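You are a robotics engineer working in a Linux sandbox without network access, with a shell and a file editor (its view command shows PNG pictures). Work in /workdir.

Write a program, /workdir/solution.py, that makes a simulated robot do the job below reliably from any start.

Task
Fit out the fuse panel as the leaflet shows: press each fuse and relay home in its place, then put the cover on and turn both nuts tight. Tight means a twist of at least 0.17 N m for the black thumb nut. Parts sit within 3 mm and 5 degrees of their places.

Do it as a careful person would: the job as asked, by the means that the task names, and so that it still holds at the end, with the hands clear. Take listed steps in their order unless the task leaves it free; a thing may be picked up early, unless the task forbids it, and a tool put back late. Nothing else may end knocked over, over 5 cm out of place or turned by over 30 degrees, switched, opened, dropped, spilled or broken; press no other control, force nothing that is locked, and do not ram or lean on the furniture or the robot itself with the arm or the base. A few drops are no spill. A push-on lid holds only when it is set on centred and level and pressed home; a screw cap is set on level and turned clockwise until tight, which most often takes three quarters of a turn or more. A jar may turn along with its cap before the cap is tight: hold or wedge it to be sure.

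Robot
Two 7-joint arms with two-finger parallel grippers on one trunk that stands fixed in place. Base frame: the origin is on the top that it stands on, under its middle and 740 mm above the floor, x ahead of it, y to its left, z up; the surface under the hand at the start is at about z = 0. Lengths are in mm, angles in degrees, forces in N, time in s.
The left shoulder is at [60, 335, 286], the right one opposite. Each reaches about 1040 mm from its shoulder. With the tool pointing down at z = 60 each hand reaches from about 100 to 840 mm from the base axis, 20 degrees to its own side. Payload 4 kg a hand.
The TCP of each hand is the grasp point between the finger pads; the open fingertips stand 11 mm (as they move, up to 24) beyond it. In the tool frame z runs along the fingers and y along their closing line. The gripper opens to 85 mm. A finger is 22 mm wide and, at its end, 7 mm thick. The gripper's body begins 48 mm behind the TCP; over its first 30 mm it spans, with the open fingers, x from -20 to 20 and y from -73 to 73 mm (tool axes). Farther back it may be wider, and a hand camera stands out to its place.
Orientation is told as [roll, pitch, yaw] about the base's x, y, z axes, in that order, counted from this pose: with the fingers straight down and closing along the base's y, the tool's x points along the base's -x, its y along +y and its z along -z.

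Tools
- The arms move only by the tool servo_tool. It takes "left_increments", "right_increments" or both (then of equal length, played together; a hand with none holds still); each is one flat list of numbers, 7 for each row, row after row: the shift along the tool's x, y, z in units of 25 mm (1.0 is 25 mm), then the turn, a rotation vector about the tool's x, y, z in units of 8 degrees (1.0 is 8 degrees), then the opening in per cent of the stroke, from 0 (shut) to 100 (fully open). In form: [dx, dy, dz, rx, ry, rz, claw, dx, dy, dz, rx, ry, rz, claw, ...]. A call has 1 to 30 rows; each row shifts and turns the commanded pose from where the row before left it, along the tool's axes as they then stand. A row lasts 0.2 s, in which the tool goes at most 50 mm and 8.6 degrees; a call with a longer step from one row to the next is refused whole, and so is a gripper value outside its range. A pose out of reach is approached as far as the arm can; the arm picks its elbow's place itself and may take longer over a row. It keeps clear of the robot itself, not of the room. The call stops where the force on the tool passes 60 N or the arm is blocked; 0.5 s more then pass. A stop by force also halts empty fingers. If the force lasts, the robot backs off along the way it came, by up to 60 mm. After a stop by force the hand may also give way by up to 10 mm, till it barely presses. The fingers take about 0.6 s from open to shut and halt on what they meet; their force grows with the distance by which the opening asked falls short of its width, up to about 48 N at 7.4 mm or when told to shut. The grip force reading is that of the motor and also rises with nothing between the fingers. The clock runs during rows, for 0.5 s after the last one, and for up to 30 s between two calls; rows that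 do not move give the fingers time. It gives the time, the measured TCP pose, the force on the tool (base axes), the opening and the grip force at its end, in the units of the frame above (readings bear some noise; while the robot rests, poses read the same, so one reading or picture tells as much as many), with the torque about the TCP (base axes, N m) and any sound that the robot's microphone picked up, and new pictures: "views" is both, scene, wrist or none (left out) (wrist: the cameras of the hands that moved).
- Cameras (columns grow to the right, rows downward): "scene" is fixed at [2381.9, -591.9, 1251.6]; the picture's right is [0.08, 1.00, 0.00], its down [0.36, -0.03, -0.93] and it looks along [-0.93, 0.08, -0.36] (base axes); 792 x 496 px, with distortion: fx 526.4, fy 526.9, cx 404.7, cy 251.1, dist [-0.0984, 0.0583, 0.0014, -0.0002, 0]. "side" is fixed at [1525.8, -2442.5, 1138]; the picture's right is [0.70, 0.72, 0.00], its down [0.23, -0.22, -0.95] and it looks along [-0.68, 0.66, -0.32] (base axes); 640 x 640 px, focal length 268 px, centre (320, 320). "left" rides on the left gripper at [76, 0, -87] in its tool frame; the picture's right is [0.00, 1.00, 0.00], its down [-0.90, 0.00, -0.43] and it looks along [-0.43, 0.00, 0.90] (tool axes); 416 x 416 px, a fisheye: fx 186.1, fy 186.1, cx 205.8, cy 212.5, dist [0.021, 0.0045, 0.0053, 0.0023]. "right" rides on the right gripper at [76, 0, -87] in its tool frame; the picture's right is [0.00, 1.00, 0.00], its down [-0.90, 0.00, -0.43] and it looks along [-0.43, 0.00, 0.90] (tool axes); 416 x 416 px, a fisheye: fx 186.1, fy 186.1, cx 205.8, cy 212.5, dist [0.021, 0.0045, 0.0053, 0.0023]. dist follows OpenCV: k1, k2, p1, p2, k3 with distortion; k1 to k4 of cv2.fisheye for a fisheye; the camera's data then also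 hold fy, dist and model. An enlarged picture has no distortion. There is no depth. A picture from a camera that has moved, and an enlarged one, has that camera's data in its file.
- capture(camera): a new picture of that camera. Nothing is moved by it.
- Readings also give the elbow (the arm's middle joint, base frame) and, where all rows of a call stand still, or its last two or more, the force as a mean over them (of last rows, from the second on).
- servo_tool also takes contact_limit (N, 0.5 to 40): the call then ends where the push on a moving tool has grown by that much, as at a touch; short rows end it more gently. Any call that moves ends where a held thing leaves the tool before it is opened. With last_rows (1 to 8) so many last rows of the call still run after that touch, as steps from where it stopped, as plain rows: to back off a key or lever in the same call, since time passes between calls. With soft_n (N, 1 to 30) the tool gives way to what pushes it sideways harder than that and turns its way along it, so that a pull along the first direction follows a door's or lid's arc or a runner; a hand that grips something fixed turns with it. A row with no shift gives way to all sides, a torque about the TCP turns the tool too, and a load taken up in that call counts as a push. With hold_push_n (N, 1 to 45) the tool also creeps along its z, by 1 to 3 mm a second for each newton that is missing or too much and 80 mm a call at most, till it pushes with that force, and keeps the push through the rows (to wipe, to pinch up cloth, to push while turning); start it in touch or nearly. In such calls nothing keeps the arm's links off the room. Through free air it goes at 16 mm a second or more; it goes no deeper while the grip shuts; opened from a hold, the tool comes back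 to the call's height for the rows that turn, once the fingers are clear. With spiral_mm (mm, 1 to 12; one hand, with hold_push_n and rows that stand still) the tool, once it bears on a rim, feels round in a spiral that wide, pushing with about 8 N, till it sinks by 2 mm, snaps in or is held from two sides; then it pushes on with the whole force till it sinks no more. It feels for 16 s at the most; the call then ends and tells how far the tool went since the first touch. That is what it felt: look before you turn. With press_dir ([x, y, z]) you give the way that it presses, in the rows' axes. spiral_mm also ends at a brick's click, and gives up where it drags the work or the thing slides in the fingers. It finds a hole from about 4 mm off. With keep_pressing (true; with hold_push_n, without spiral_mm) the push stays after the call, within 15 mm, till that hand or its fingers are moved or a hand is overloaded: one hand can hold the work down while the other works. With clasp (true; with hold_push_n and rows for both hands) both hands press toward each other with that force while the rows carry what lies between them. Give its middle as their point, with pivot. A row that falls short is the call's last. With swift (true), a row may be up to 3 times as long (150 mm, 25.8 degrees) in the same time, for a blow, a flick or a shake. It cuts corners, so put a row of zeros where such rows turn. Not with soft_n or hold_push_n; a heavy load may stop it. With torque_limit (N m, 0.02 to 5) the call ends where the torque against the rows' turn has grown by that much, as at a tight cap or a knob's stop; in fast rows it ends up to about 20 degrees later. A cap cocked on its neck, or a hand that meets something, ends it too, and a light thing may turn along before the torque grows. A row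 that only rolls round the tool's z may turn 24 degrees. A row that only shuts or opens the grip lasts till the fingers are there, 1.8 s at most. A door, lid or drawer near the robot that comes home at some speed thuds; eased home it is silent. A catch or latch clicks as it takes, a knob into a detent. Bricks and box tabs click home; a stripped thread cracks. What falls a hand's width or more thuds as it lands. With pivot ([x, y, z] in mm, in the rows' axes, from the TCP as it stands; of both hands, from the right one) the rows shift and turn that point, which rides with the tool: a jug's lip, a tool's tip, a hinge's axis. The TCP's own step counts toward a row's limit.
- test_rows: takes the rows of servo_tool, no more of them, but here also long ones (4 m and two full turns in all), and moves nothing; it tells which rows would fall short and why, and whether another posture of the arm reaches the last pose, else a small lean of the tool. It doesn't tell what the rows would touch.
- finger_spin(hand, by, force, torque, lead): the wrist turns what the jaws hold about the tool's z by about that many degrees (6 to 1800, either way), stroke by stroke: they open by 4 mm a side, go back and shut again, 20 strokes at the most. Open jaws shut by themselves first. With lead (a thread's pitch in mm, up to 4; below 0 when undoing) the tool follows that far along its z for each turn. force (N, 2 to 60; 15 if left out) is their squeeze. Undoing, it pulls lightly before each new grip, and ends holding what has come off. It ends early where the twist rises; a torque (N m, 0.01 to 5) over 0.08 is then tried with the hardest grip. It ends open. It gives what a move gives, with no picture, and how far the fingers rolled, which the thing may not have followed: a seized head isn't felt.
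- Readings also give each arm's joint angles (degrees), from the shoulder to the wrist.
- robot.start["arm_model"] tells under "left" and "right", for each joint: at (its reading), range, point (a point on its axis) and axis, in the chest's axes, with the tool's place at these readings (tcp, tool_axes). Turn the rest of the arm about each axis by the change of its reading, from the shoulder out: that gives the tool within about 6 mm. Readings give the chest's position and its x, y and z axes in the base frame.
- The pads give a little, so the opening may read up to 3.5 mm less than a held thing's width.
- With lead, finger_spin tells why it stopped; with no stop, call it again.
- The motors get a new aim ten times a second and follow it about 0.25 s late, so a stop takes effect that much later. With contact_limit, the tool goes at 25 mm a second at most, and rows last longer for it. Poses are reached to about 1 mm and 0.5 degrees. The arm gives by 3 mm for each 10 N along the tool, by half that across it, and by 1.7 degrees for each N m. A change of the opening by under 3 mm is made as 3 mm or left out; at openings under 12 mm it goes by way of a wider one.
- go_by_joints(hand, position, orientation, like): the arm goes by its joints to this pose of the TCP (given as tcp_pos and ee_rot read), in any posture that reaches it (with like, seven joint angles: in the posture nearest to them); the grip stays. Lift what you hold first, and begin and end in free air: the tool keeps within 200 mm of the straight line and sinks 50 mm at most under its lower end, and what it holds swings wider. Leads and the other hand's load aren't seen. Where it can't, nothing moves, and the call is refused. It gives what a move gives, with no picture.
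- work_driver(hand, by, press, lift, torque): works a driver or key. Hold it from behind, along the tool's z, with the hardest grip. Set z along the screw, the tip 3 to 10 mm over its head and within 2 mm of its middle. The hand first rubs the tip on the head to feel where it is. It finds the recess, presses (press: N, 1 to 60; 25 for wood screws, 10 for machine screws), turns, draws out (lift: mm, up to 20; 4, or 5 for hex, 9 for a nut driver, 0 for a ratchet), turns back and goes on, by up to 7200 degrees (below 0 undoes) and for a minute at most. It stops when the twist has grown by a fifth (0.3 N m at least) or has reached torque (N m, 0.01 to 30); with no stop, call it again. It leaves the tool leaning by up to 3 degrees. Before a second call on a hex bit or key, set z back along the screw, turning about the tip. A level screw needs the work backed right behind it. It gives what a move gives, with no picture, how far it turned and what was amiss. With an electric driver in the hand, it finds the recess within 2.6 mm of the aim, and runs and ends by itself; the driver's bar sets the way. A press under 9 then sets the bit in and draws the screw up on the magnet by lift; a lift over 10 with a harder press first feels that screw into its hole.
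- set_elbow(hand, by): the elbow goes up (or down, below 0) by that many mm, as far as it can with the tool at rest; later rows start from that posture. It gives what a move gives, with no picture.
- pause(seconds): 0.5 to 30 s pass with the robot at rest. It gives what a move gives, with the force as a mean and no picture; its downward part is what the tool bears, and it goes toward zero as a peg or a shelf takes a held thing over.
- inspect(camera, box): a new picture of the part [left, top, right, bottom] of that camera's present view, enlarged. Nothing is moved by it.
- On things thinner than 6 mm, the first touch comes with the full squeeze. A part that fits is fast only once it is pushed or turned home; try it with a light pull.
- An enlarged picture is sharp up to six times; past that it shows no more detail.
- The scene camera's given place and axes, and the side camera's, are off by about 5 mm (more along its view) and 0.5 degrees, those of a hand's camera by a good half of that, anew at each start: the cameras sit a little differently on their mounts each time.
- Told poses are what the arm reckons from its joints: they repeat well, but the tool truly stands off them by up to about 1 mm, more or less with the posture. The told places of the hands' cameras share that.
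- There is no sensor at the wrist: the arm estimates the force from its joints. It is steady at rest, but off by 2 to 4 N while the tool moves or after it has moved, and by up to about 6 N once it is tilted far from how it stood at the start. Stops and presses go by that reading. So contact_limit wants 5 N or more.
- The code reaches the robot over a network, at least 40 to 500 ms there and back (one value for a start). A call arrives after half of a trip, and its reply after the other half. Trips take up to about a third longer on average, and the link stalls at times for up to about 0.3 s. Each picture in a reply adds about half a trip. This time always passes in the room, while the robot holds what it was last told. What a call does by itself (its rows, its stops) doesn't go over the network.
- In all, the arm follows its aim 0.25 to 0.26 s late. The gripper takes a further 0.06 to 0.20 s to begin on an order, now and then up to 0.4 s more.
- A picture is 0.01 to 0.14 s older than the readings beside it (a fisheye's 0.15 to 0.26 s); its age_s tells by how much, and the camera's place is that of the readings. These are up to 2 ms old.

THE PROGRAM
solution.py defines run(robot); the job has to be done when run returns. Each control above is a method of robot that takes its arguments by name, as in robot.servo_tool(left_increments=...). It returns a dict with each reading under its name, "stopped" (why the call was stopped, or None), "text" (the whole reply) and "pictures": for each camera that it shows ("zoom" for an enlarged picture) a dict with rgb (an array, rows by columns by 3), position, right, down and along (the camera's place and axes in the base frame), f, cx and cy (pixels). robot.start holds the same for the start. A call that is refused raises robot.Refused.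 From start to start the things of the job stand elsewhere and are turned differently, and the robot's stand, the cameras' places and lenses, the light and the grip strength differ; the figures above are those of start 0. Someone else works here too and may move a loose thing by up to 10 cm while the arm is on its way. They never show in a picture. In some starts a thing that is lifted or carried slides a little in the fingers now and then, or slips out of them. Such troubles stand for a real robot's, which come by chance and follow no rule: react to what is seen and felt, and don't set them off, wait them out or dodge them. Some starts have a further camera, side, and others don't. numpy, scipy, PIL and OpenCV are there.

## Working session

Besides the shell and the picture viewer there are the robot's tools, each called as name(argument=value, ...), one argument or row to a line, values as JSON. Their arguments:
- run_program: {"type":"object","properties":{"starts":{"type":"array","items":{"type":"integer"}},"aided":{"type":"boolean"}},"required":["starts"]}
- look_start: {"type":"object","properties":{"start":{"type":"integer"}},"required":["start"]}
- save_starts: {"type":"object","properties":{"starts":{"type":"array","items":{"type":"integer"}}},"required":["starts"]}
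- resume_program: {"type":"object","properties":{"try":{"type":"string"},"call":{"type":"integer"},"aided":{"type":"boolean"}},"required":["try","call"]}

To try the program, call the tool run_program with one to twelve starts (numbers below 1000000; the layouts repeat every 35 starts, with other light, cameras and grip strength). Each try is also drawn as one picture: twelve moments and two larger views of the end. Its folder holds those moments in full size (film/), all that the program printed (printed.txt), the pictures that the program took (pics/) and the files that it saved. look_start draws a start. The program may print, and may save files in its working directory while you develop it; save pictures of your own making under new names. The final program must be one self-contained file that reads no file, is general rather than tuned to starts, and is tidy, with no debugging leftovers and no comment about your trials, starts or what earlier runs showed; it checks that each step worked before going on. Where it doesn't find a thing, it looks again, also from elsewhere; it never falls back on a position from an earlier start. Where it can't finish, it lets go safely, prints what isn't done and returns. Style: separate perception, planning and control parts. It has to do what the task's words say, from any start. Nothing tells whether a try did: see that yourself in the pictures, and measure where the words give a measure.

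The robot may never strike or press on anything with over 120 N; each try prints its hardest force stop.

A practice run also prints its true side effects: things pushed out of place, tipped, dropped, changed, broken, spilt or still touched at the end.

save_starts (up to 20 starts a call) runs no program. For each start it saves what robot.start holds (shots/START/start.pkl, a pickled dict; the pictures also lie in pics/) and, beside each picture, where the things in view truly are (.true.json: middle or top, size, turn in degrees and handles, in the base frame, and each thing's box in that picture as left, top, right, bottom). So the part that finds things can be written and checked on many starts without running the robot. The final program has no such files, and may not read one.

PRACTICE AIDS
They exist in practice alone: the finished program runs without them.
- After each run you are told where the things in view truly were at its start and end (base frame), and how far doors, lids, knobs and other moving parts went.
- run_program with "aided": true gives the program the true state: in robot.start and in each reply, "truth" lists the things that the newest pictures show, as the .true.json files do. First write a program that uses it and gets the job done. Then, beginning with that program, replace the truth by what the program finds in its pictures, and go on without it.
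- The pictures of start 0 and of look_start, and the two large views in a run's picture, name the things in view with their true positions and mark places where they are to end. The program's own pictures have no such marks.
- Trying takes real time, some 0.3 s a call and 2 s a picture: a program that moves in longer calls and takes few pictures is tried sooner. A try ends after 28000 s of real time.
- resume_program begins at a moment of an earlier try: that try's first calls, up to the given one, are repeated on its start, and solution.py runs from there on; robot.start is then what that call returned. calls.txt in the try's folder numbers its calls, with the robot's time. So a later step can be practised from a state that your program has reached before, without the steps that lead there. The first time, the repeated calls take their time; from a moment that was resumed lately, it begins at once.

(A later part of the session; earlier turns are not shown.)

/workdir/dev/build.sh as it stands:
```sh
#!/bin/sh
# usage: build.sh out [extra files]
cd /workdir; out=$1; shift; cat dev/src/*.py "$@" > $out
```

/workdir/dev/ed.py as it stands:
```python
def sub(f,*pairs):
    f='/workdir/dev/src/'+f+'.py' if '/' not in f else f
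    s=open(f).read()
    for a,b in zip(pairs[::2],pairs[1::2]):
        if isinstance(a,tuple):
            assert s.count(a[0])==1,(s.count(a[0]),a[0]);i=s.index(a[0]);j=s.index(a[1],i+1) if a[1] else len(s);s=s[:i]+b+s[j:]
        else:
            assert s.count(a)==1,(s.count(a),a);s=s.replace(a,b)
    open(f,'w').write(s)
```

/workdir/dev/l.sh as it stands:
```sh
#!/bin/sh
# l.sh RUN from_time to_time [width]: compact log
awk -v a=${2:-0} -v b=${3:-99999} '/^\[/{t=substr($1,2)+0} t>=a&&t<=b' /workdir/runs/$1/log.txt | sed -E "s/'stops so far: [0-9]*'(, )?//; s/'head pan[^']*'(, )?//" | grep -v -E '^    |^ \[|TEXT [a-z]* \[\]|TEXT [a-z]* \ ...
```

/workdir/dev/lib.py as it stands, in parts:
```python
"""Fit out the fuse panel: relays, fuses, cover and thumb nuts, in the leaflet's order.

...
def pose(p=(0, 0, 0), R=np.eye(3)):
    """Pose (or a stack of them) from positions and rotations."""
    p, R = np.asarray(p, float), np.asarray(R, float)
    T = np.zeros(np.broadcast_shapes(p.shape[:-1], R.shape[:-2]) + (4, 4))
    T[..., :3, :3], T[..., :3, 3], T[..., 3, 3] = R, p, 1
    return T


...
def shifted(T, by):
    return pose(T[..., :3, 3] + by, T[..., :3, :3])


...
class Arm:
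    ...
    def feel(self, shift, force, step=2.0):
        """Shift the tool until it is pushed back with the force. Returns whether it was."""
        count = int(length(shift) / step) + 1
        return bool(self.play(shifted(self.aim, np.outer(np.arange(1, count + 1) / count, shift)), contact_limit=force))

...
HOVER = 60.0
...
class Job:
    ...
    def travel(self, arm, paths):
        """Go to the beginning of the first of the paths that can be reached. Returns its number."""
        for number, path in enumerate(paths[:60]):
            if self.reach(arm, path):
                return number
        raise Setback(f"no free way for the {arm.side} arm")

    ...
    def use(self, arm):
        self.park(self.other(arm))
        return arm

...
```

```bash
cd /workdir; for s in 136 146 128; do echo == $s; dev/l.sh 048_start$s 150 999 130 | grep -E "locate|====|PRINT|shut|feel \[0 0 -68|SURVEY" | sed -E 's/12.9.*-> None//; s/ F \[.*\]//; s/thumb nut//'; done
```

```text
== 136
[213s c122] locate v 65 0.68 [633. 163.] < [632.5 162.7 10.2] up[0 0 -1.] s=0.78>
[230s c130] shut hold[6.3 0 17.6]z[-0.71 0 -0.7 ]w23.5  L [625.6 158.2 27.2] w 23.0
[252s c135] feel [0 0 -68.] 6 -> True L [407.7 125. 25.8] w 23.0
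[267s c148] locate v 69 1.00 [400 140.] < [393.4 161.7 10.4] up[0.01 -0.04 -1. ] s=0.79>
[285s c156] shut hold[2.9 0 18.7]z[-0.69 0 -0.73]w23.5  L [404.1 157.8 25.8] w 23.8
[304s c161] feel [0 0 -68.] 6 -> True L [392.4 106.6 24.6] w 23.8
[319s c174] locate v 73 1.00 [400 120.] < [400.4 120 11.2] up[0 1. 0.] s=0.79>
[342s c181] shut hold[-0.3 0 18.8]z[1. 0 0.]w23.5  L [400.5 119.9 30 ] w 22.0
[354s c185] feel [0 0 -68.] 6 -> True L [400.2 120.1 30.2] w 22.0
[370s c197] locate v 77 1.00 [400 120.] < [399.6 120 11.3] up[-0.01 1. 0 ] s=0.74>
[390s c207] shut hold[0.2 0 18.1]z[-0.87 0 0.5 ]w23.5  R [394.9 128.7 28.8] w 22.0
[408s c212] feel [0 0 -68.] 6 -> True R [440 -195.4 21.9] w 22.0
[426s c226] locate v 81 1.00 [440 -180.] < [438.1 -176.8 4.6] up[0 0 1.] s=0.75>
[426s c226] ==== MESSED
[438s c235] locate v 84 1.20 [438. -177.] < [438. -176.7 4.8] up[0 0 1.] s=0.77>
[456s c243] shut hold[9. 0 20.9]z[-0.7 0 -0.71]w23.5  R [436.6 -184.6 26.2] w 23.0
[474s c248] feel [0 0 -68.] 6 -> True R [450 -181.9 24.9] w 23.0
[489s c261] locate v 88 0.80 [439. -200.] < [451.6 -181.1 9.8] up[-0.01 -0.02 -1. ] s=0.81>
[510s c268] shut hold[0.1 0 14.8]z[-0.02 0 1. ]w23.5  R [451.5 -181.4 24.8] w 23.8
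[514s c270] ==== RIGHTED
[521s c274] feel [0 0 -68.] 6 -> True R [439.5 -180.8 24.8] w 23.8
[542s c287] locate v 93 0.64 [717. 41.] < [716.8 40.9 10.3] up[0 0 -1.] s=0.81>
[560s c295] shut hold[6.2 0 21.1]z[-0.71 0 -0.71]w23.5  L [709.9 48.2 29.3] w 24.1
[578s c301] feel [0 0 -68.] 6 -> True L [416.9 130.1 24.7] w 24.1
[595s c314] locate v 97 1.00 [400 140.] < [403. 143.4 11.1] up[0 1. 0.] s=0.77>
[614s c323] shut hold[0 0 19.1]z[-0.87 0 0.5 ]w23.5  R [394.6 148. 27.5] w 22.0
[633s c329] feel [0 0 -68.] 6 -> True R [248.2 -214. 21.5] w 22.0
[651s c342] locate v 101 1.00 [240 -200.] < [238.7 -199.1 4.5] up[0 0 1.] s=0.74>
[651s c342] ==== MESSED
[661s c351] locate v 104 1.20 [239. -199.] < [238.6 -199.2 4.5] up[0 0 1.] s=0.72>
[683s c359] shut hold[9.2 0 20.6]z[-0.71 0 -0.71]w23.5  R [243. -205.3 25.6] w 22.3
[703s c365] feel [0 0 -68.] 6 -> True R [251.7 -262.3 26. ] w 22.3
[730s c378] locate v 108 0.80 [240 -280.] < [237.2 -277.6 10.2] up[0.95 -0.31 0 ] s=0.83>
[753s c386] shut hold[0.1 0 18.6]z[-1. 0 0.]w23.5  L [237.1 -276.5 28.9] w 22.0
[761s c390] feel [0 0 -68.] 6 -> True L [321.5 -260.5 57. ] w 22.0
[782s c403] locate v 112 0.80 [320 -260.] < [331.2 -244.2 13.4] up[-0.16 -0.59 -0.79] s=0.51>
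[795s c410] shut hold[-0.3 0 17.7]z[0.13 0 0.99]w23.5  R [335.7 -250.9 28.9] w 23.8
[799s c412] ==== RIGHTED
[809s c417] feel [0 0 -68.] 6 -> True R [357.9 -257.1 32.4] w 23.8
== 146
[217s c120] locate v 65 0.67 [614. -169.] < [613.7 -169. 9.7] up[0 0.01 -1. ] s=0.79>
[236s c128] shut hold[5.7 0 17.1]z[-0.7 0 -0.71]w23.5  R [608.4 -172.5 26.3] w 22.3
[263s c134] feel [0 0 -68.] 6 -> True R [609.3 -174.2 26. ] w 22.1
[279s c147] locate v 69 1.00 [600 -161.] < [590 -149.2 10 ] up[0 0 -1.] s=0.77>
[301s c155] shut hold[3. 0 18.8]z[-0.71 0 -0.7 ]w23.5  R [591.1 -160.5 25.6] w 23.9
[320s c159] feel [0 0 -68.] 6 -> True R [607.8 -173.2 24.9] w 23.7
[336s c172] locate v 73 1.00 [600 -160.] < [599.1 -161. 10.9] up[0 1. -0.] s=0.78>
[351s c180] shut hold[0.3 0 19.3]z[-0.87 0 0.5 ]w23.5  R [594.8 -153.6 27.6] w 22.1
[366s c185] feel [0 0 -68.] 6 -> True R [599.6 -316.8 21.5] w 22.1
[386s c198] locate v 77 1.00 [600 -300.] < [599.2 -300.2 4.8] up[0 0 1.] s=0.74>
[386s c198] ==== MESSED
[398s c207] locate v 80 1.20 [599. -300.] < [599.3 -299.9 4.7] up[0 0 1.] s=0.74>
[419s c215] shut hold[9.1 0 20.6]z[-0.7 0 -0.71]w23.5  R [592. -302.7 25.6] w 23.9
[438s c220] feel [0 0 -68.] 6 -> True R [571.5 -302.8 26.1] w 23.9
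[455s c233] locate v 84 0.80 [560 -320.] < [554.5 -309.5 11.3] up[-0.82 -0.17 -0.55] s=0.75>
[484s c242] shut hold[-6.2 0 14.2]z[-0.02 0 1. ]w23.5  R [549.7 -317. 24.2] w 22.1
[488s c244] ==== RIGHTED
[500s c249] feel [0 0 -68.] 6 -> True R [563.2 -314.9 24.6] w 22.1
[516s c261] locate v 89 0.66 [666. -293.] < [665.1 -292.9 10 ] up[0.01 0 -1. ] s=0.77>
[532s c269] shut hold[2.8 0 18.4]z[-0.71 0 -0.7 ]w23.5  R [666.1 -282.3 26.2] w 22.3
[548s c275] feel [0 0 -68.] 6 -> True R [681.4 -274.3 26.3] w 22.3
[570s c288] locate v 93 1.00 [680 -259.] < [678.6 -238.1 9.7] up[-0.01 -0.02 -1. ] s=0.78>
[588s c296] shut hold[6.4 0 16.9]z[-0.69 0 -0.72]w23.5  R [674.8 -243.4 26.2] w 23.2
[610s c300] feel [0 0 -68.] 6 -> True R [647.2 -214.1 25.8] w 23.2
[626s c313] locate v 97 1.00 [640 -199.] < [607.9 -178.8 20.3] up[0.37 0.92 -0.14] s=0.46>
[640s c320] shut hold[-0.1 0 18.7]z[-0.99 0 -0.14]w23.5  R [607.2 -176.7 39.8] w 15.2
[651s c324] feel [0 0 -68.] 6 -> True R [599.7 -162.2 40.2] w 15.2
[663s c336] locate v 101 1.00 [600 -159.] < [597.8 -157.6 10.8] up[0.32 0.95 0.03] s=0.73>
[688s c343] shut hold[-0.1 0 19. ]z[1. 0 0.03]w23.5  R [598.7 -158. 30.1] w 22.3
[701s c347] feel [0 0 -68.] 6 -> True R [598.6 -160.7 30.2] w 22.3
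[717s c359] locate v 105 1.00 [600 -160.] < [601.4 -161.1 11. ] up[0 1. -0.] s=0.78>
[717s c359] ==== MESSED
[728s c368] locate v 108 1.20 [601. -161.] < [601.8 -160.9 10.5] up[0 1. -0.] s=0.77>
[742s c376] shut hold[0.2 0 18.6]z[-0.86 0 0.5 ]w23.5  R [605.9 -168.1 27.6] w 22.1
[763s c381] feel [0 0 -68.] 6 -> True R [640.4 -196.4 21.6] w 22.1
[780s c394] locate v 112 0.80 [640 -180.] < [639.9 -181.2 10 ] up[0 0 -1.] s=0.80>
[796s c401] shut hold[0 0 14.5]z[0 0 1.]w23.5  R [639.8 -181.1 25.3] w 23.9
[801s c403] ==== RIGHTED
[808s c407] feel [0 0 -68.] 6 -> True R [639. -180.5 25.2] w 23.9
== 128
[224s c120] locate v 65 0.67 [587. -169.] < [586.5 -169.6 10 ] up[0 0 -1.] s=0.77>
[240s c128] shut hold[2.8 0 18.9]z[-0.71 0 -0.71]w23.5  R [594. -176.8 25.4] w 23.1
[258s c134] feel [0 0 -68.] 6 -> True R [601.2 -164.5 25.8] w 23.1
[288s c148] locate v 69 1.00 [600 -180.] < [593.5 -200.5 9.6] up[0.01 -0.01 -1. ] s=0.74>
[312s c156] shut hold[6.2 0 17.5]z[-0.7 0 -0.71]w23.5  R [595.1 -207.5 26.3] w 24.0
[328s c161] feel [0 0 -68.] 6 -> True R [569.7 -285.5 25.8] w 22.9
[344s c174] locate v 73 1.00 [560 -299.] < [562.3 -261.1 26.4] up[0.09 0.86 0.5 ] s=0.14>
```

```bash
cd /workdir; cat > tmp/e.py <<'E'
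from ed import sub
sub('f_job', '''        self.travel(self.use(arm), np.stack([shifted(spots, HOVER * Z), spots, spots @ pose(-HOVER * Z)], 1))
        arm.feel(-(HOVER + 8) * Z, 6, step=4)
''','''        paths = np.stack([shifted(spots, HOVER * Z), spots, spots @ pose(-HOVER * Z)], 1)
        goal = spots[self.travel(self.use(arm), paths)]
        for _ in range(2):  # a jolt in the joints can pass for a touch
            if (height := (arm.T - goal)[2, 3]) > 10:
                arm.feel(-(height + 8) * Z, 6, step=4)
''')
E
dev/py tmp/e.py; dev/build.sh dev/lib.py; dev/build.sh solution.py dev/dbg.py
```

```text
(no output)
```

run_program(
  starts=[171,181,163,189,155,156,159,161,166,168,170,176],
)

```text
start 171: the program ran to its end; ended at 3688 s after 1529 calls; force stops 0; side effects: none; picture: runs/049_start171/film.png
truly, at the start (base frame, mm): panel cover middle [899.0, 38.0, 34.0], turned -163.0 degrees; yellow blade fuse middle [125.0, -117.0, 4.0], turned -55.0 degrees; yellow blade fuse middle [467.0, -12.0, 14.0], turned 98.0 degrees; yellow blade fuse middle [455.0, 18.0, 8.0], turned -122.0 degrees; yellow blade fuse middle [470.0, -71.0, 8.0], turned -156.0 degrees; green blade fuse middle [686.0, 136.0, 4.0], turned 87.0 degrees; green blade fuse middle [579.0, -128.0, 7.0], turned -90.0 degrees; green blade fuse middle [515.0, -179.0, 4.0], turned -122.0 degrees; orange blade fuse middle [158.0, -23.0, 4.0], turned -58.0 degrees; orange blade fuse middle [654.0, -174.0, 4.0], turned -91.0 degrees; red blade fuse middle [208.0, 127.0, 4.0], turned -21.0 degrees; blue blade fuse middle [570.0, 86.0, 4.0], turned -26.0 degrees; blue blade fuse middle [470.0, 165.0, 4.0], turned 82.0 degrees; brown relay middle [370.0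, -185.0, 14.0], turned -83.0 degrees; white relay middle [296.0, -174.0, 14.0], turned 178.0 degrees; black relay middle [466.0, 85.0, 14.0], turned 180.0 degrees
truly, at the end (base frame, mm): panel cover middle [581.0, -38.0, 48.0], turned 0.0 degrees; yellow blade fuse middle [538.0, -86.0, 29.0], turned -180.0 degrees; yellow blade fuse middle [594.0, -86.0, 29.0], turned 0.0 degrees; yellow blade fuse middle [622.0, -40.0, 29.0], turned -180.0 degrees; yellow blade fuse middle [510.0, -40.0, 29.0], turned 0.0 degrees; green blade fuse middle [566.0, -40.0, 29.0], turned -180.0 degrees; green blade fuse middle [650.0, -40.0, 29.0], turned 180.0 degrees; green blade fuse middle [510.0, -86.0, 29.0], turned 180.0 degrees; orange blade fuse middle [650.0, -86.0, 29.0], turned -180.0 degrees; orange blade fuse middle [594.0, -40.0, 29.0], turned 180.0 degrees; red blade fuse middle [566.0, -86.0, 28.0], turned 0.0 degrees; blue blade fuse middle [538.0, -40.0, 28.0], turned -180.0 degrees; blue blade fuse middle [622.0, -86.0, 28.0], turned -180.0 degrees; brown relay middle [513.0, 12.0, 32.0], turned 0.0 degrees; white relay middle [558.0, 12.0, 32.0], turned -1.0 degrees; black relay middle [602.0, 12.0, 32.0], turned 0.0 degrees

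start 181: the program ran to its end; ended at 3046 s after 1324 calls; force stops 0; side effects: none; picture: runs/049_start181/film.png
truly, at the start (base frame, mm): panel cover middle [916.0, 174.0, 34.0], turned 76.0 degrees; yellow blade fuse middle [402.0, -276.0, 4.0], turned -107.0 degrees; yellow blade fuse middle [539.0, -260.0, 4.0], turned -163.0 degrees; yellow blade fuse middle [453.0, 13.0, 8.0], turned 174.0 degrees; yellow blade fuse middle [544.0, -182.0, 4.0], turned -163.0 degrees; green blade fuse middle [177.0, 22.0, 4.0], turned 3.0 degrees; green blade fuse middle [222.0, -45.0, 5.0], turned -180.0 degrees; green blade fuse middle [272.0, 99.0, 4.0], turned -18.0 degrees; orange blade fuse middle [569.0, 101.0, 4.0], turned -34.0 degrees; orange blade fuse middle [458.0, 91.0, 4.0], turned -115.0 degrees; red blade fuse middle [370.0, 94.0, 4.0], turned -159.0 degrees; blue blade fuse middle [220.0, -199.0, 4.0], turned 41.0 degrees; blue blade fuse middle [341.0, -213.0, 4.0], turned 123.0 degrees; brown relay middle [312.0, -308.0, 14.0], turned -106.0 degrees; white relay middle [411.0, -150.0, 14.0], turned 99.0 degrees; black relay middle [495.0, -157.0, 14.0], turned -78.0 degrees
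truly, at the end (base frame, mm): panel cover middle [581.0, -38.0, 48.0], turned 0.0 degrees; yellow blade fuse middle [538.0, -86.0, 29.0], turned -180.0 degrees; yellow blade fuse middle [622.0, -40.0, 29.0], turned 0.0 degrees; yellow blade fuse middle [510.0, -40.0, 29.0], turned -180.0 degrees; yellow blade fuse middle [594.0, -86.0, 29.0], turned 180.0 degrees; green blade fuse middle [510.0, -86.0, 28.0], turned -180.0 degrees; green blade fuse middle [566.0, -40.0, 29.0], turned -180.0 degrees; green blade fuse middle [650.0, -40.0, 28.0], turned 180.0 degrees; orange blade fuse middle [650.0, -86.0, 29.0], turned -180.0 degrees; orange blade fuse middle [594.0, -40.0, 29.0], turned -180.0 degrees; red blade fuse middle [566.0, -86.0, 29.0], turned -180.0 degrees; blue blade fuse middle [622.0, -86.0, 29.0], turned 180.0 degrees; blue blade fuse middle [538.0, -40.0, 29.0], turned 180.0 degrees; brown relay middle [513.0, 12.0, 32.0], turned 0.0 degrees; white relay middle [558.0, 12.0, 32.0], turned 0.0 degrees; black relay middle [602.0, 12.0, 32.0], turned 0.0 degrees

start 163: the program ran to its end; ended at 4167 s after 2299 calls; force stops 0; side effects: none; picture: runs/049_start163/film.png
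truly, at the start (base frame, mm): panel cover middle [891.0, 93.0, 34.0], turned -95.0 degrees; yellow blade fuse middle [349.0, -4.0, 4.0], turned -10.0 degrees; yellow blade fuse middle [473.0, -44.0, 21.0], turned -58.0 degrees; yellow blade fuse middle [144.0, 7.0, 4.0], turned 137.0 degrees; yellow blade fuse middle [303.0, -250.0, 4.0], turned 3.0 degrees; green blade fuse middle [333.0, -308.0, 4.0], turned 155.0 degrees; green blade fuse middle [250.0, 134.0, 4.0], turned -65.0 degrees; green blade fuse middle [164.0, -69.0, 4.0], turned 1.0 degrees; orange blade fuse middle [444.0, -143.0, 4.0], turned 10.0 degrees; orange blade fuse middle [563.0, -230.0, 4.0], turned 58.0 degrees; red blade fuse middle [447.0, -3.0, 8.0], turned -180.0 degrees; blue blade fuse middle [494.0, 113.0, 4.0], turned 80.0 degrees; blue blade fuse middle [754.0, -166.0, 4.0], turned -62.0 degrees; brown relay middle [374.0, 103.0, 14.0], turned -89.0 degrees; white relay middle [259.0, 239.0, 14.0], turned 29.0 degrees; black relay middle [430.0, 147.0, 14.0], turned 87.0 degrees
truly, at the end (base frame, mm): panel cover middle [581.0, -38.0, 48.0], turned 180.0 degrees; yellow blade fuse middle [538.0, -86.0, 28.0], turned 0.0 degrees; yellow blade fuse middle [594.0, -86.0, 28.0], turned -180.0 degrees; yellow blade fuse middle [510.0, -40.0, 29.0], turned -180.0 degrees; yellow blade fuse middle [622.0, -40.0, 28.0], turned -180.0 degrees; green blade fuse middle [650.0, -40.0, 29.0], turned 180.0 degrees; green blade fuse middle [510.0, -86.0, 29.0], turned 180.0 degrees; green blade fuse middle [566.0, -40.0, 28.0], turned 180.0 degrees; orange blade fuse middle [594.0, -40.0, 29.0], turned 180.0 degrees; orange blade fuse middle [650.0, -86.0, 29.0], turned -180.0 degrees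; red blade fuse middle [566.0, -86.0, 28.0], turned -180.0 degrees; blue blade fuse middle [538.0, -40.0, 29.0], turned -180.0 degrees; blue blade fuse middle [622.0, -86.0, 29.0], turned 180.0 degrees; brown relay middle [513.0, 12.0, 32.0], turned 0.0 degrees; white relay middle [558.0, 12.0, 32.0], turned 0.0 degrees; black relay middle [602.0, 12.0, 32.0], turned 0.0 degrees
              ^^^^^^^^^^^^^^^^^^^^^^^^^^^^^^^^^^^^
SystemExit: too many surveys

start 189: the program ran to its end; ended at 2998 s after 1310 calls; force stops 0; side effects: none; picture: runs/049_start189/film.png
truly, at the start (base frame, mm): panel cover middle [823.0, 144.0, 34.0], turned 159.0 degrees; yellow blade fuse middle [531.0, -242.0, 4.0], turned 79.0 degrees; yellow blade fuse middle [384.0, -218.0, 4.0], turned -111.0 degrees; yellow blade fuse middle [465.0, 59.0, 6.0], turned 90.0 degrees; yellow blade fuse middle [484.0, -133.0, 7.0], turned -90.0 degrees; green blade fuse middle [361.0, 91.0, 4.0], turned 135.0 degrees; green blade fuse middle [252.0, 135.0, 4.0], turned 14.0 degrees; green blade fuse middle [442.0, -10.0, 7.0], turned 180.0 degrees; orange blade fuse middle [470.0, 132.0, 4.0], turned 166.0 degrees; orange blade fuse middle [201.0, 112.0, 4.0], turned -93.0 degrees; red blade fuse middle [255.0, -197.0, 4.0], turned -129.0 degrees; blue blade fuse middle [220.0, -83.0, 4.0], turned 153.0 degrees; blue blade fuse middle [615.0, 107.0, 4.0], turned -154.0 degrees; brown relay middle [607.0, 56.0, 16.0], turned 88.0 degrees; white relay middle [166.0, 11.0, 14.0], turned -120.0 degrees; black relay middle [358.0, -289.0, 14.0], turned 165.0 degrees
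truly, at the end (base frame, mm): panel cover middle [580.0, -38.0, 48.0], turned 0.0 degrees; yellow blade fuse middle [594.0, -86.0, 29.0], turned 180.0 degrees; yellow blade fuse middle [538.0, -86.0, 29.0], turned 180.0 degrees; yellow blade fuse middle [510.0, -40.0, 29.0], turned 0.0 degrees; yellow blade fuse middle [622.0, -40.0, 29.0], turned 180.0 degrees; green blade fuse middle [566.0, -40.0, 29.0], turned -180.0 degrees; green blade fuse middle [650.0, -40.0, 29.0], turned 180.0 degrees; green blade fuse middle [510.0, -86.0, 29.0], turned -180.0 degrees; orange blade fuse middle [650.0, -86.0, 28.0], turned 180.0 degrees; orange blade fuse middle [594.0, -40.0, 29.0], turned -180.0 degrees; red blade fuse middle [566.0, -86.0, 28.0], turned -180.0 degrees; blue blade fuse middle [538.0, -40.0, 29.0], turned 180.0 degrees; blue blade fuse middle [622.0, -86.0, 29.0], turned -180.0 degrees; brown relay middle [514.0, 12.0, 32.0], turned 0.0 degrees; white relay middle [557.0, 12.0, 32.0], turned 0.0 degrees; black relay middle [602.0, 12.0, 32.0], turned 0.0 degrees

start 155: the program ran to its end; ended at 3046 s after 1393 calls; force stops 0; side effects: none; picture: runs/049_start155/film.png
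truly, at the start (base frame, mm): panel cover middle [900.0, -49.0, 34.0], turned 169.0 degrees; yellow blade fuse middle [476.0, 45.0, 4.0], turned 168.0 degrees; yellow blade fuse middle [364.0, 64.0, 4.0], turned 78.0 degrees; yellow blade fuse middle [202.0, -203.0, 4.0], turned -37.0 degrees; yellow blade fuse middle [429.0, 52.0, 4.0], turned 37.0 degrees; green blade fuse middle [517.0, -182.0, 7.0], turned -90.0 degrees; green blade fuse middle [536.0, 4.0, 7.0], turned 90.0 degrees; green blade fuse middle [304.0, 49.0, 4.0], turned 17.0 degrees; orange blade fuse middle [219.0, 86.0, 4.0], turned -109.0 degrees; orange blade fuse middle [260.0, -213.0, 4.0], turned 105.0 degrees; red blade fuse middle [263.0, -59.0, 4.0], turned 1.0 degrees; blue blade fuse middle [415.0, -235.0, 4.0], turned -127.0 degrees; blue blade fuse middle [645.0, 72.0, 4.0], turned -164.0 degrees; brown relay middle [482.0, -289.0, 14.0], turned -115.0 degrees; white relay middle [125.0, -36.0, 14.0], turned -76.0 degrees; black relay middle [339.0, -299.0, 14.0], turned 173.0 degrees
truly, at the end (base frame, mm): panel cover middle [530.0, -87.0, 48.0], turned 0.0 degrees; yellow blade fuse middle [572.0, -90.0, 28.0], turned 0.0 degrees; yellow blade fuse middle [544.0, -136.0, 28.0], turned -180.0 degrees; yellow blade fuse middle [488.0, -136.0, 28.0], turned -180.0 degrees; yellow blade fuse middle [460.0, -90.0, 28.0], turned 180.0 degrees; green blade fuse middle [460.0, -136.0, 29.0], turned 180.0 degrees; green blade fuse middle [516.0, -90.0, 29.0], turned -180.0 degrees; green blade fuse middle [600.0, -90.0, 28.0], turned 0.0 degrees; orange blade fuse middle [544.0, -90.0, 29.0], turned -180.0 degrees; orange blade fuse middle [600.0, -136.0, 28.0], turned -180.0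 degrees; red blade fuse middle [516.0, -136.0, 28.0], turned -180.0 degrees; blue blade fuse middle [572.0, -136.0, 28.0], turned -180.0 degrees; blue blade fuse middle [488.0, -90.0, 28.0], turned 0.0 degrees; brown relay middle [464.0, -38.0, 32.0], turned 0.0 degrees; white relay middle [508.0, -38.0, 32.0], turned 0.0 degrees; black relay middle [552.0, -38.0, 32.0], turned 0.0 degrees

start 156: the program ran to its end; ended at 3048 s after 1367 calls; force stops 0; side effects: none; picture: runs/049_start156/film.png
truly, at the start (base frame, mm): panel cover middle [957.0, -55.0, 34.0], turned 136.0 degrees; yellow blade fuse middle [228.0, -276.0, 4.0], turned -101.0 degrees; yellow blade fuse middle [178.0, 58.0, 4.0], turned 117.0 degrees; yellow blade fuse middle [323.0, 165.0, 4.0], turned -138.0 degrees; yellow blade fuse middle [539.0, 118.0, 4.0], turned -73.0 degrees; green blade fuse middle [476.0, 111.0, 4.0], turned -49.0 degrees; green blade fuse middle [155.0, -121.0, 4.0], turned -44.0 degrees; green blade fuse middle [261.0, 117.0, 4.0], turned 31.0 degrees; orange blade fuse middle [573.0, -174.0, 4.0], turned 89.0 degrees; orange blade fuse middle [492.0, -251.0, 4.0], turned -77.0 degrees; red blade fuse middle [492.0, -137.0, 6.0], turned -90.0 degrees; blue blade fuse middle [614.0, 58.0, 6.0], turned 108.0 degrees; blue blade fuse middle [499.0, -188.0, 4.0], turned -172.0 degrees; brown relay middle [398.0, 136.0, 14.0], turned 161.0 degrees; white relay middle [186.0, -27.0, 14.0], turned 56.0 degrees; black relay middle [270.0, -186.0, 14.0], turned -121.0 degrees
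truly, at the end (base frame, mm): panel cover middle [581.0, -37.0, 48.0], turned 0.0 degrees; yellow blade fuse middle [594.0, -86.0, 28.0], turned -180.0 degrees; yellow blade fuse middle [622.0, -40.0, 29.0], turned -180.0 degrees; yellow blade fuse middle [538.0, -86.0, 28.0], turned 180.0 degrees; yellow blade fuse middle [510.0, -40.0, 29.0], turned -180.0 degrees; green blade fuse middle [566.0, -40.0, 29.0], turned 180.0 degrees; green blade fuse middle [650.0, -40.0, 28.0], turned -180.0 degrees; green blade fuse middle [510.0, -86.0, 28.0], turned 180.0 degrees; orange blade fuse middle [594.0, -40.0, 29.0], turned 180.0 degrees; orange blade fuse middle [650.0, -86.0, 28.0], turned -180.0 degrees; red blade fuse middle [566.0, -86.0, 28.0], turned 180.0 degrees; blue blade fuse middle [538.0, -40.0, 29.0], turned -180.0 degrees; blue blade fuse middle [622.0, -86.0, 29.0], turned 180.0 degrees; brown relay middle [514.0, 12.0, 32.0], turned 0.0 degrees; white relay middle [558.0, 12.0, 32.0], turned 0.0 degrees; black relay middle [602.0, 12.0, 32.0], turned 0.0 degrees

start 159: the program ran to its end; ended at 3083 s after 1372 calls; force stops 0; side effects: none; picture: runs/049_start159/film.png
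truly, at the start (base frame, mm): panel cover middle [816.0, -49.0, 34.0], turned -98.0 degrees; yellow blade fuse middle [262.0, 115.0, 4.0], turned -43.0 degrees; yellow blade fuse middle [583.0, -221.0, 4.0], turned 139.0 degrees; yellow blade fuse middle [219.0, -78.0, 6.0], turned 180.0 degrees; yellow blade fuse middle [343.0, 129.0, 4.0], turned 90.0 degrees; green blade fuse middle [457.0, -213.0, 4.0], turned 53.0 degrees; green blade fuse middle [519.0, -199.0, 4.0], turned 8.0 degrees; green blade fuse middle [457.0, -41.0, 21.0], turned 177.0 degrees; orange blade fuse middle [461.0, 83.0, 4.0], turned 70.0 degrees; orange blade fuse middle [364.0, -205.0, 4.0], turned 76.0 degrees; red blade fuse middle [548.0, -135.0, 6.0], turned -90.0 degrees; blue blade fuse middle [637.0, 125.0, 4.0], turned -66.0 degrees; blue blade fuse middle [685.0, -170.0, 4.0], turned 0.0 degrees; brown relay middle [577.0, 117.0, 14.0], turned -130.0 degrees; white relay middle [197.0, -233.0, 14.0], turned -78.0 degrees; black relay middle [467.0, 145.0, 14.0], turned 111.0 degrees
truly, at the end (base frame, mm): panel cover middle [581.0, -38.0, 48.0], turned 0.0 degrees; yellow blade fuse middle [622.0, -40.0, 28.0], turned -180.0 degrees; yellow blade fuse middle [538.0, -86.0, 29.0], turned 180.0 degrees; yellow blade fuse middle [510.0, -40.0, 29.0], turned 0.0 degrees; yellow blade fuse middle [594.0, -86.0, 28.0], turned -180.0 degrees; green blade fuse middle [566.0, -40.0, 28.0], turned 180.0 degrees; green blade fuse middle [650.0, -40.0, 28.0], turned 180.0 degrees; green blade fuse middle [510.0, -86.0, 29.0], turned 0.0 degrees; orange blade fuse middle [594.0, -40.0, 28.0], turned -180.0 degrees; orange blade fuse middle [650.0, -86.0, 29.0], turned -180.0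 degrees; red blade fuse middle [566.0, -86.0, 28.0], turned 180.0 degrees; blue blade fuse middle [622.0, -86.0, 28.0], turned -180.0 degrees; blue blade fuse middle [538.0, -40.0, 29.0], turned 180.0 degrees; brown relay middle [513.0, 12.0, 32.0], turned 0.0 degrees; white relay middle [558.0, 12.0, 32.0], turned -1.0 degrees; black relay middle [602.0, 12.0, 32.0], turned 0.0 degrees

start 161: the program ran to its end; ended at 2835 s after 1365 calls; force stops 0; side effects: none; picture: runs/049_start161/film.png
truly, at the start (base frame, mm): panel cover middle [921.0, 152.0, 34.0], turned -78.0 degrees; yellow blade fuse middle [507.0, -164.0, 4.0], turned -89.0 degrees; yellow blade fuse middle [507.0, 115.0, 4.0], turned -151.0 degrees; yellow blade fuse middle [366.0, -269.0, 4.0], turned 29.0 degrees; yellow blade fuse middle [444.0, 73.0, 4.0], turned 139.0 degrees; green blade fuse middle [787.0, -136.0, 4.0], turned 92.0 degrees; green blade fuse middle [335.0, 104.0, 4.0], turned 177.0 degrees; green blade fuse middle [225.0, -246.0, 4.0], turned 99.0 degrees; orange blade fuse middle [176.0, -161.0, 4.0], turned 22.0 degrees; orange blade fuse middle [629.0, 52.0, 7.0], turned 90.0 degrees; red blade fuse middle [385.0, -6.0, 4.0], turned -89.0 degrees; blue blade fuse middle [603.0, 153.0, 4.0], turned 53.0 degrees; blue blade fuse middle [714.0, 22.0, 8.0], turned 0.0 degrees; brown relay middle [425.0, 150.0, 14.0], turned 54.0 degrees; white relay middle [524.0, -241.0, 14.0], turned -13.0 degrees; black relay middle [229.0, 147.0, 14.0], turned 151.0 degrees
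truly, at the end (base frame, mm): panel cover middle [579.0, -39.0, 48.0], turned -180.0 degrees; yellow blade fuse middle [622.0, -40.0, 29.0], turned 180.0 degrees; yellow blade fuse middle [594.0, -86.0, 29.0], turned -180.0 degrees; yellow blade fuse middle [538.0, -86.0, 29.0], turned 180.0 degrees; yellow blade fuse middle [510.0, -40.0, 28.0], turned 180.0 degrees; green blade fuse middle [650.0, -40.0, 29.0], turned 180.0 degrees; green blade fuse middle [566.0, -40.0, 29.0], turned -180.0 degrees; green blade fuse middle [510.0, -86.0, 28.0], turned -180.0 degrees; orange blade fuse middle [594.0, -40.0, 29.0], turned -180.0 degrees; orange blade fuse middle [650.0, -86.0, 29.0], turned -180.0 degrees; red blade fuse middle [566.0, -86.0, 29.0], turned -180.0 degrees; blue blade fuse middle [538.0, -40.0, 29.0], turned -180.0 degrees; blue blade fuse middle [622.0, -86.0, 29.0], turned -180.0 degrees; brown relay middle [514.0, 12.0, 32.0], turned 0.0 degrees; white relay middle [557.0, 12.0, 32.0], turned 0.0 degrees; black relay middle [602.0, 12.0, 32.0], turned 0.0 degrees

start 166: the program ran to its end; ended at 3108 s after 1348 calls; force stops 0; side effects: none; picture: runs/049_start166/film.png
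truly, at the start (base frame, mm): panel cover middle [927.0, 100.0, 34.0], turned 92.0 degrees; yellow blade fuse middle [382.0, 151.0, 4.0], turned 150.0 degrees; yellow blade fuse middle [417.0, -281.0, 4.0], turned -57.0 degrees; yellow blade fuse middle [247.0, -142.0, 4.0], turned -63.0 degrees; yellow blade fuse middle [467.0, 44.0, 8.0], turned 90.0 degrees; green blade fuse middle [538.0, -131.0, 4.0], turned -87.0 degrees; green blade fuse middle [221.0, -237.0, 4.0], turned 117.0 degrees; green blade fuse middle [479.0, -154.0, 4.0], turned -63.0 degrees; orange blade fuse middle [224.0, -31.0, 7.0], turned 180.0 degrees; orange blade fuse middle [462.0, 138.0, 4.0], turned 134.0 degrees; red blade fuse middle [565.0, -223.0, 4.0], turned 109.0 degrees; blue blade fuse middle [326.0, 90.0, 4.0], turned -175.0 degrees; blue blade fuse middle [347.0, -169.0, 4.0], turned 161.0 degrees; brown relay middle [419.0, -209.0, 14.0], turned -73.0 degrees; white relay middle [523.0, 136.0, 14.0], turned -85.0 degrees; black relay middle [647.0, -179.0, 14.0], turned -60.0 degrees
truly, at the end (base frame, mm): panel cover middle [581.0, -38.0, 48.0], turned 0.0 degrees; yellow blade fuse middle [622.0, -40.0, 29.0], turned -180.0 degrees; yellow blade fuse middle [594.0, -86.0, 29.0], turned 180.0 degrees; yellow blade fuse middle [538.0, -86.0, 29.0], turned -180.0 degrees; yellow blade fuse middle [510.0, -40.0, 28.0], turned 0.0 degrees; green blade fuse middle [650.0, -40.0, 28.0], turned 180.0 degrees; green blade fuse middle [510.0, -86.0, 29.0], turned -180.0 degrees; green blade fuse middle [566.0, -40.0, 29.0], turned 180.0 degrees; orange blade fuse middle [594.0, -40.0, 29.0], turned 180.0 degrees; orange blade fuse middle [650.0, -86.0, 29.0], turned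 -180.0 degrees; red blade fuse middle [566.0, -86.0, 28.0], turned 180.0 degrees; blue blade fuse middle [538.0, -40.0, 29.0], turned -180.0 degrees; blue blade fuse middle [622.0, -86.0, 29.0], turned 180.0 degrees; brown relay middle [514.0, 12.0, 32.0], turned 0.0 degrees; white relay middle [558.0, 12.0, 32.0], turned 0.0 degrees; black relay middle [602.0, 12.0, 32.0], turned 0.0 degrees

start 168: the program ran to its end; ended at 3149 s after 1386 calls; force stops 0; side effects: none; picture: runs/049_start168/film.png
truly, at the start (base frame, mm): panel cover middle [929.0, -97.0, 34.0], turned -18.0 degrees; yellow blade fuse middle [491.0, -274.0, 4.0], turned 73.0 degrees; yellow blade fuse middle [281.0, -303.0, 4.0], turned -78.0 degrees; yellow blade fuse middle [355.0, -272.0, 4.0], turned 143.0 degrees; yellow blade fuse middle [631.0, 19.0, 4.0], turned -11.0 degrees; green blade fuse middle [529.0, -213.0, 4.0], turned -118.0 degrees; green blade fuse middle [660.0, -254.0, 4.0], turned -105.0 degrees; green blade fuse middle [203.0, -275.0, 4.0], turned -85.0 degrees; orange blade fuse middle [181.0, 51.0, 4.0], turned -45.0 degrees; orange blade fuse middle [240.0, 43.0, 4.0], turned -107.0 degrees; red blade fuse middle [382.0, 59.0, 4.0], turned -62.0 degrees; blue blade fuse middle [441.0, -173.0, 8.0], turned -169.0 degrees; blue blade fuse middle [713.0, -127.0, 7.0], turned 0.0 degrees; brown relay middle [168.0, -173.0, 14.0], turned -76.0 degrees; white relay middle [433.0, -11.0, 18.0], turned -178.0 degrees; black relay middle [429.0, -256.0, 14.0], turned 147.0 degrees
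truly, at the end (base frame, mm): panel cover middle [581.0, -88.0, 48.0], turned 180.0 degrees; yellow blade fuse middle [510.0, -90.0, 28.0], turned 180.0 degrees; yellow blade fuse middle [594.0, -136.0, 28.0], turned 180.0 degrees; yellow blade fuse middle [538.0, -136.0, 29.0], turned 180.0 degrees; yellow blade fuse middle [622.0, -90.0, 29.0], turned -180.0 degrees; green blade fuse middle [650.0, -90.0, 29.0], turned -180.0 degrees; green blade fuse middle [510.0, -136.0, 29.0], turned 180.0 degrees; green blade fuse middle [566.0, -90.0, 28.0], turned -180.0 degrees; orange blade fuse middle [650.0, -136.0, 28.0], turned -180.0 degrees; orange blade fuse middle [594.0, -90.0, 28.0], turned 180.0 degrees; red blade fuse middle [566.0, -136.0, 29.0], turned -180.0 degrees; blue blade fuse middle [538.0, -90.0, 29.0], turned 180.0 degrees; blue blade fuse middle [622.0, -136.0, 28.0], turned 180.0 degrees; brown relay middle [514.0, -38.0, 32.0], turned 0.0 degrees; white relay middle [558.0, -38.0, 32.0], turned 0.0 degrees; black relay middle [602.0, -38.0, 32.0], turned 0.0 degrees

start 170: the program ran to its end; ended at 3068 s after 1347 calls; force stops 0; side effects: none; picture: runs/049_start170/film.png
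truly, at the start (base frame, mm): panel cover middle [898.0, 100.0, 34.0], turned 78.0 degrees; yellow blade fuse middle [165.0, 64.0, 4.0], turned -149.0 degrees; yellow blade fuse middle [463.0, 34.0, 8.0], turned 144.0 degrees; yellow blade fuse middle [310.0, 133.0, 4.0], turned -132.0 degrees; yellow blade fuse middle [558.0, -171.0, 4.0], turned -43.0 degrees; green blade fuse middle [349.0, -259.0, 4.0], turned -41.0 degrees; green blade fuse middle [217.0, 2.0, 5.0], turned -123.0 degrees; green blade fuse middle [392.0, 132.0, 4.0], turned -110.0 degrees; orange blade fuse middle [300.0, 73.0, 4.0], turned 89.0 degrees; orange blade fuse middle [518.0, 121.0, 4.0], turned 63.0 degrees; red blade fuse middle [550.0, 66.0, 4.0], turned -92.0 degrees; blue blade fuse middle [458.0, 109.0, 4.0], turned -132.0 degrees; blue blade fuse middle [166.0, -224.0, 4.0], turned 38.0 degrees; brown relay middle [156.0, -17.0, 14.0], turned -106.0 degrees; white relay middle [436.0, -84.0, 16.0], turned -180.0 degrees; black relay middle [157.0, -84.0, 14.0], turned -125.0 degrees
truly, at the end (base frame, mm): panel cover middle [580.0, -37.0, 48.0], turned 180.0 degrees; yellow blade fuse middle [622.0, -40.0, 28.0], turned 180.0 degrees; yellow blade fuse middle [510.0, -40.0, 28.0], turned -180.0 degrees; yellow blade fuse middle [538.0, -86.0, 29.0], turned -180.0 degrees; yellow blade fuse middle [594.0, -86.0, 29.0], turned 180.0 degrees; green blade fuse middle [566.0, -40.0, 29.0], turned 180.0 degrees; green blade fuse middle [650.0, -40.0, 29.0], turned -180.0 degrees; green blade fuse middle [510.0, -86.0, 28.0], turned -180.0 degrees; orange blade fuse middle [594.0, -40.0, 28.0], turned 180.0 degrees; orange blade fuse middle [650.0, -86.0, 28.0], turned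 180.0 degrees; red blade fuse middle [566.0, -86.0, 29.0], turned -180.0 degrees; blue blade fuse middle [538.0, -40.0, 29.0], turned 0.0 degrees; blue blade fuse middle [622.0, -86.0, 29.0], turned 0.0 degrees; brown relay middle [514.0, 12.0, 32.0], turned 0.0 degrees; white relay middle [557.0, 12.0, 32.0], turned 0.0 degrees; black relay middle [602.0, 12.0, 32.0], turned 0.0 degrees

start 176: the program ran to its end; ended at 2944 s after 1381 calls; force stops 0; side effects: none; picture: runs/049_start176/film.png
truly, at the start (base frame, mm): panel cover middle [941.0, -44.0, 34.0], turned 155.0 degrees; yellow blade fuse middle [414.0, -238.0, 4.0], turned 130.0 degrees; yellow blade fuse middle [224.0, -293.0, 4.0], turned 120.0 degrees; yellow blade fuse middle [519.0, 82.0, 4.0], turned -91.0 degrees; yellow blade fuse middle [480.0, 10.0, 4.0], turned 114.0 degrees; green blade fuse middle [600.0, -184.0, 7.0], turned -90.0 degrees; green blade fuse middle [314.0, -296.0, 4.0], turned 117.0 degrees; green blade fuse middle [342.0, 100.0, 4.0], turned 75.0 degrees; orange blade fuse middle [257.0, 76.0, 4.0], turned -20.0 degrees; orange blade fuse middle [203.0, -55.0, 4.0], turned -9.0 degrees; red blade fuse middle [380.0, -335.0, 4.0], turned -119.0 degrees; blue blade fuse middle [100.0, -28.0, 4.0], turned 79.0 degrees; blue blade fuse middle [413.0, 4.0, 7.0], turned 90.0 degrees; brown relay middle [516.0, -237.0, 14.0], turned -26.0 degrees; white relay middle [150.0, -223.0, 14.0], turned -17.0 degrees; black relay middle [98.0, 57.0, 14.0], turned 9.0 degrees
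truly, at the end (base frame, mm): panel cover middle [531.0, -87.0, 48.0], turned 0.0 degrees; yellow blade fuse middle [544.0, -136.0, 28.0], turned 180.0 degrees; yellow blade fuse middle [488.0, -136.0, 28.0], turned -180.0 degrees; yellow blade fuse middle [460.0, -90.0, 29.0], turned -180.0 degrees; yellow blade fuse middle [572.0, -90.0, 29.0], turned -180.0 degrees; green blade fuse middle [460.0, -136.0, 29.0], turned -180.0 degrees; green blade fuse middle [516.0, -90.0, 28.0], turned 180.0 degrees; green blade fuse middle [600.0, -90.0, 29.0], turned -180.0 degrees; orange blade fuse middle [544.0, -90.0, 29.0], turned -180.0 degrees; orange blade fuse middle [600.0, -136.0, 28.0], turned 180.0 degrees; red blade fuse middle [516.0, -136.0, 28.0], turned 180.0 degrees; blue blade fuse middle [572.0, -136.0, 29.0], turned -180.0 degrees; blue blade fuse middle [488.0, -90.0, 29.0], turned 0.0 degrees; brown relay middle [464.0, -38.0, 32.0], turned 0.0 degrees; white relay middle [508.0, -38.0, 32.0], turned 0.0 degrees; black relay middle [552.0, -38.0, 32.0], turned 0.0 degrees
```

```bash
cd /workdir; cp -r runs/049_start163 keep/; python dev/s.py 049 '*' 420; grep -n "FIT thumb" runs/049_start163/log.txt | cut -c1-60
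```

```text
049_start155 [3046s c1391] S...r.p..r...d.p.d...d..p.ld..
   [3046s c1391|thumb nut] The panel is fitted out, covered and screwed tight.
049_start156 [3048s c1364] S....p..@..r.rr......d..ld
   [2053s c1027|cover] the cover slipped from the right hand.l.d.@
   [3048s c1364|thumb nut] The panel is fitted out, covered and screwed tight.
049_start159 [3083s c1365] S..r@.rr.@@p.rr...rr......d...ldd.
   [2158s c1076|thumb nut] the thumb nut slipped from the left hand.l@.
   [3083s c1365|thumb nut] The panel is fitted out, covered and screwed tight.
049_start161 [2834s c1364] S.@...p.p....r.g...d....ld.d.@
   [2834s c1364|thumb nut] The panel is fitted out, covered and screwed tight.
049_start163 [4166s c2282] S...rr.p..p.dr
   [927s c494|yellow fuse] the yellow fuse slipped from the left hand.lrr..
   [1157s c611|green fuse] the green fuse slipped from the right hand.ld...r.d....ld.@.@
   [2784s c1385|thumb nut] the thumb nut has come off its stud.llllS
   [2936s c1513|thumb nut] the thumb nut is no longer where it was.llllSlllSlllS
   [3349s c1844|thumb nut] no thumb nut is to be seen.llllSlllSllrrrr
   [3879s c2108|thum
049_start166 [3108s c1341] S..r..p.rr............ldrrrr.d.d
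   [3108s c1341|thumb nut] The panel is fitted out, covered and screwed tight.
049_start168 [3149s c1384] S..r.
   [516s c230|black relay] the black relay is no longer where it was.ll.p..d.p...r......d.ld..@
   [3149s c1384|thumb nut] The panel is fitted out, covered and screwed tight.
049_start170 [3068s c1338] S....rrp..rr.....r..
   [1502s c761|orange fuse] the left jaws shut to 0.0 mm on the orange fuse.l..r.d.ldrrr..@
   [3068s c1338|thumb nut] The panel is fitted out, covered and screwed tight.
049_start171 [3688s c1529] S..p.
   [560s c242|black relay] the left jaws shut to 0.0 mm on the black relay.ll.
   [791s c352|flasher relay] no free way for the right arm.dlp.gl.d..d@..d.......ld.@.d@
   [3688s c1529|thumb nut] The panel is fitted out, covered and screwed tight.
049_start176 [2944s c1376] S.p...rrp..@..r...dr..d@p..r.g.ld..
   [2944s c1376|thumb nut] The panel is fitted out, covered and screwed tight.
049_start181 [3046s c1313] S..l..rrp.r.rr...rr..rr.r..r...ld.@.@
   [3046s c1313|thumb nut] The panel is fitted out, covered and screwed tight.
049_start189 [2998s c1307] S..r..rp.........p.r...ld..@
   [2998s c1307|thumb nut] The panel is fitted out, covered and screwed tight.
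488:[2079s c1153] ==== FIT thumb nut [466.3 -38.9  28.5] rea
595:[2502s c1286] ==== FIT thumb nut [694.3 -39.   28.5] rea
```

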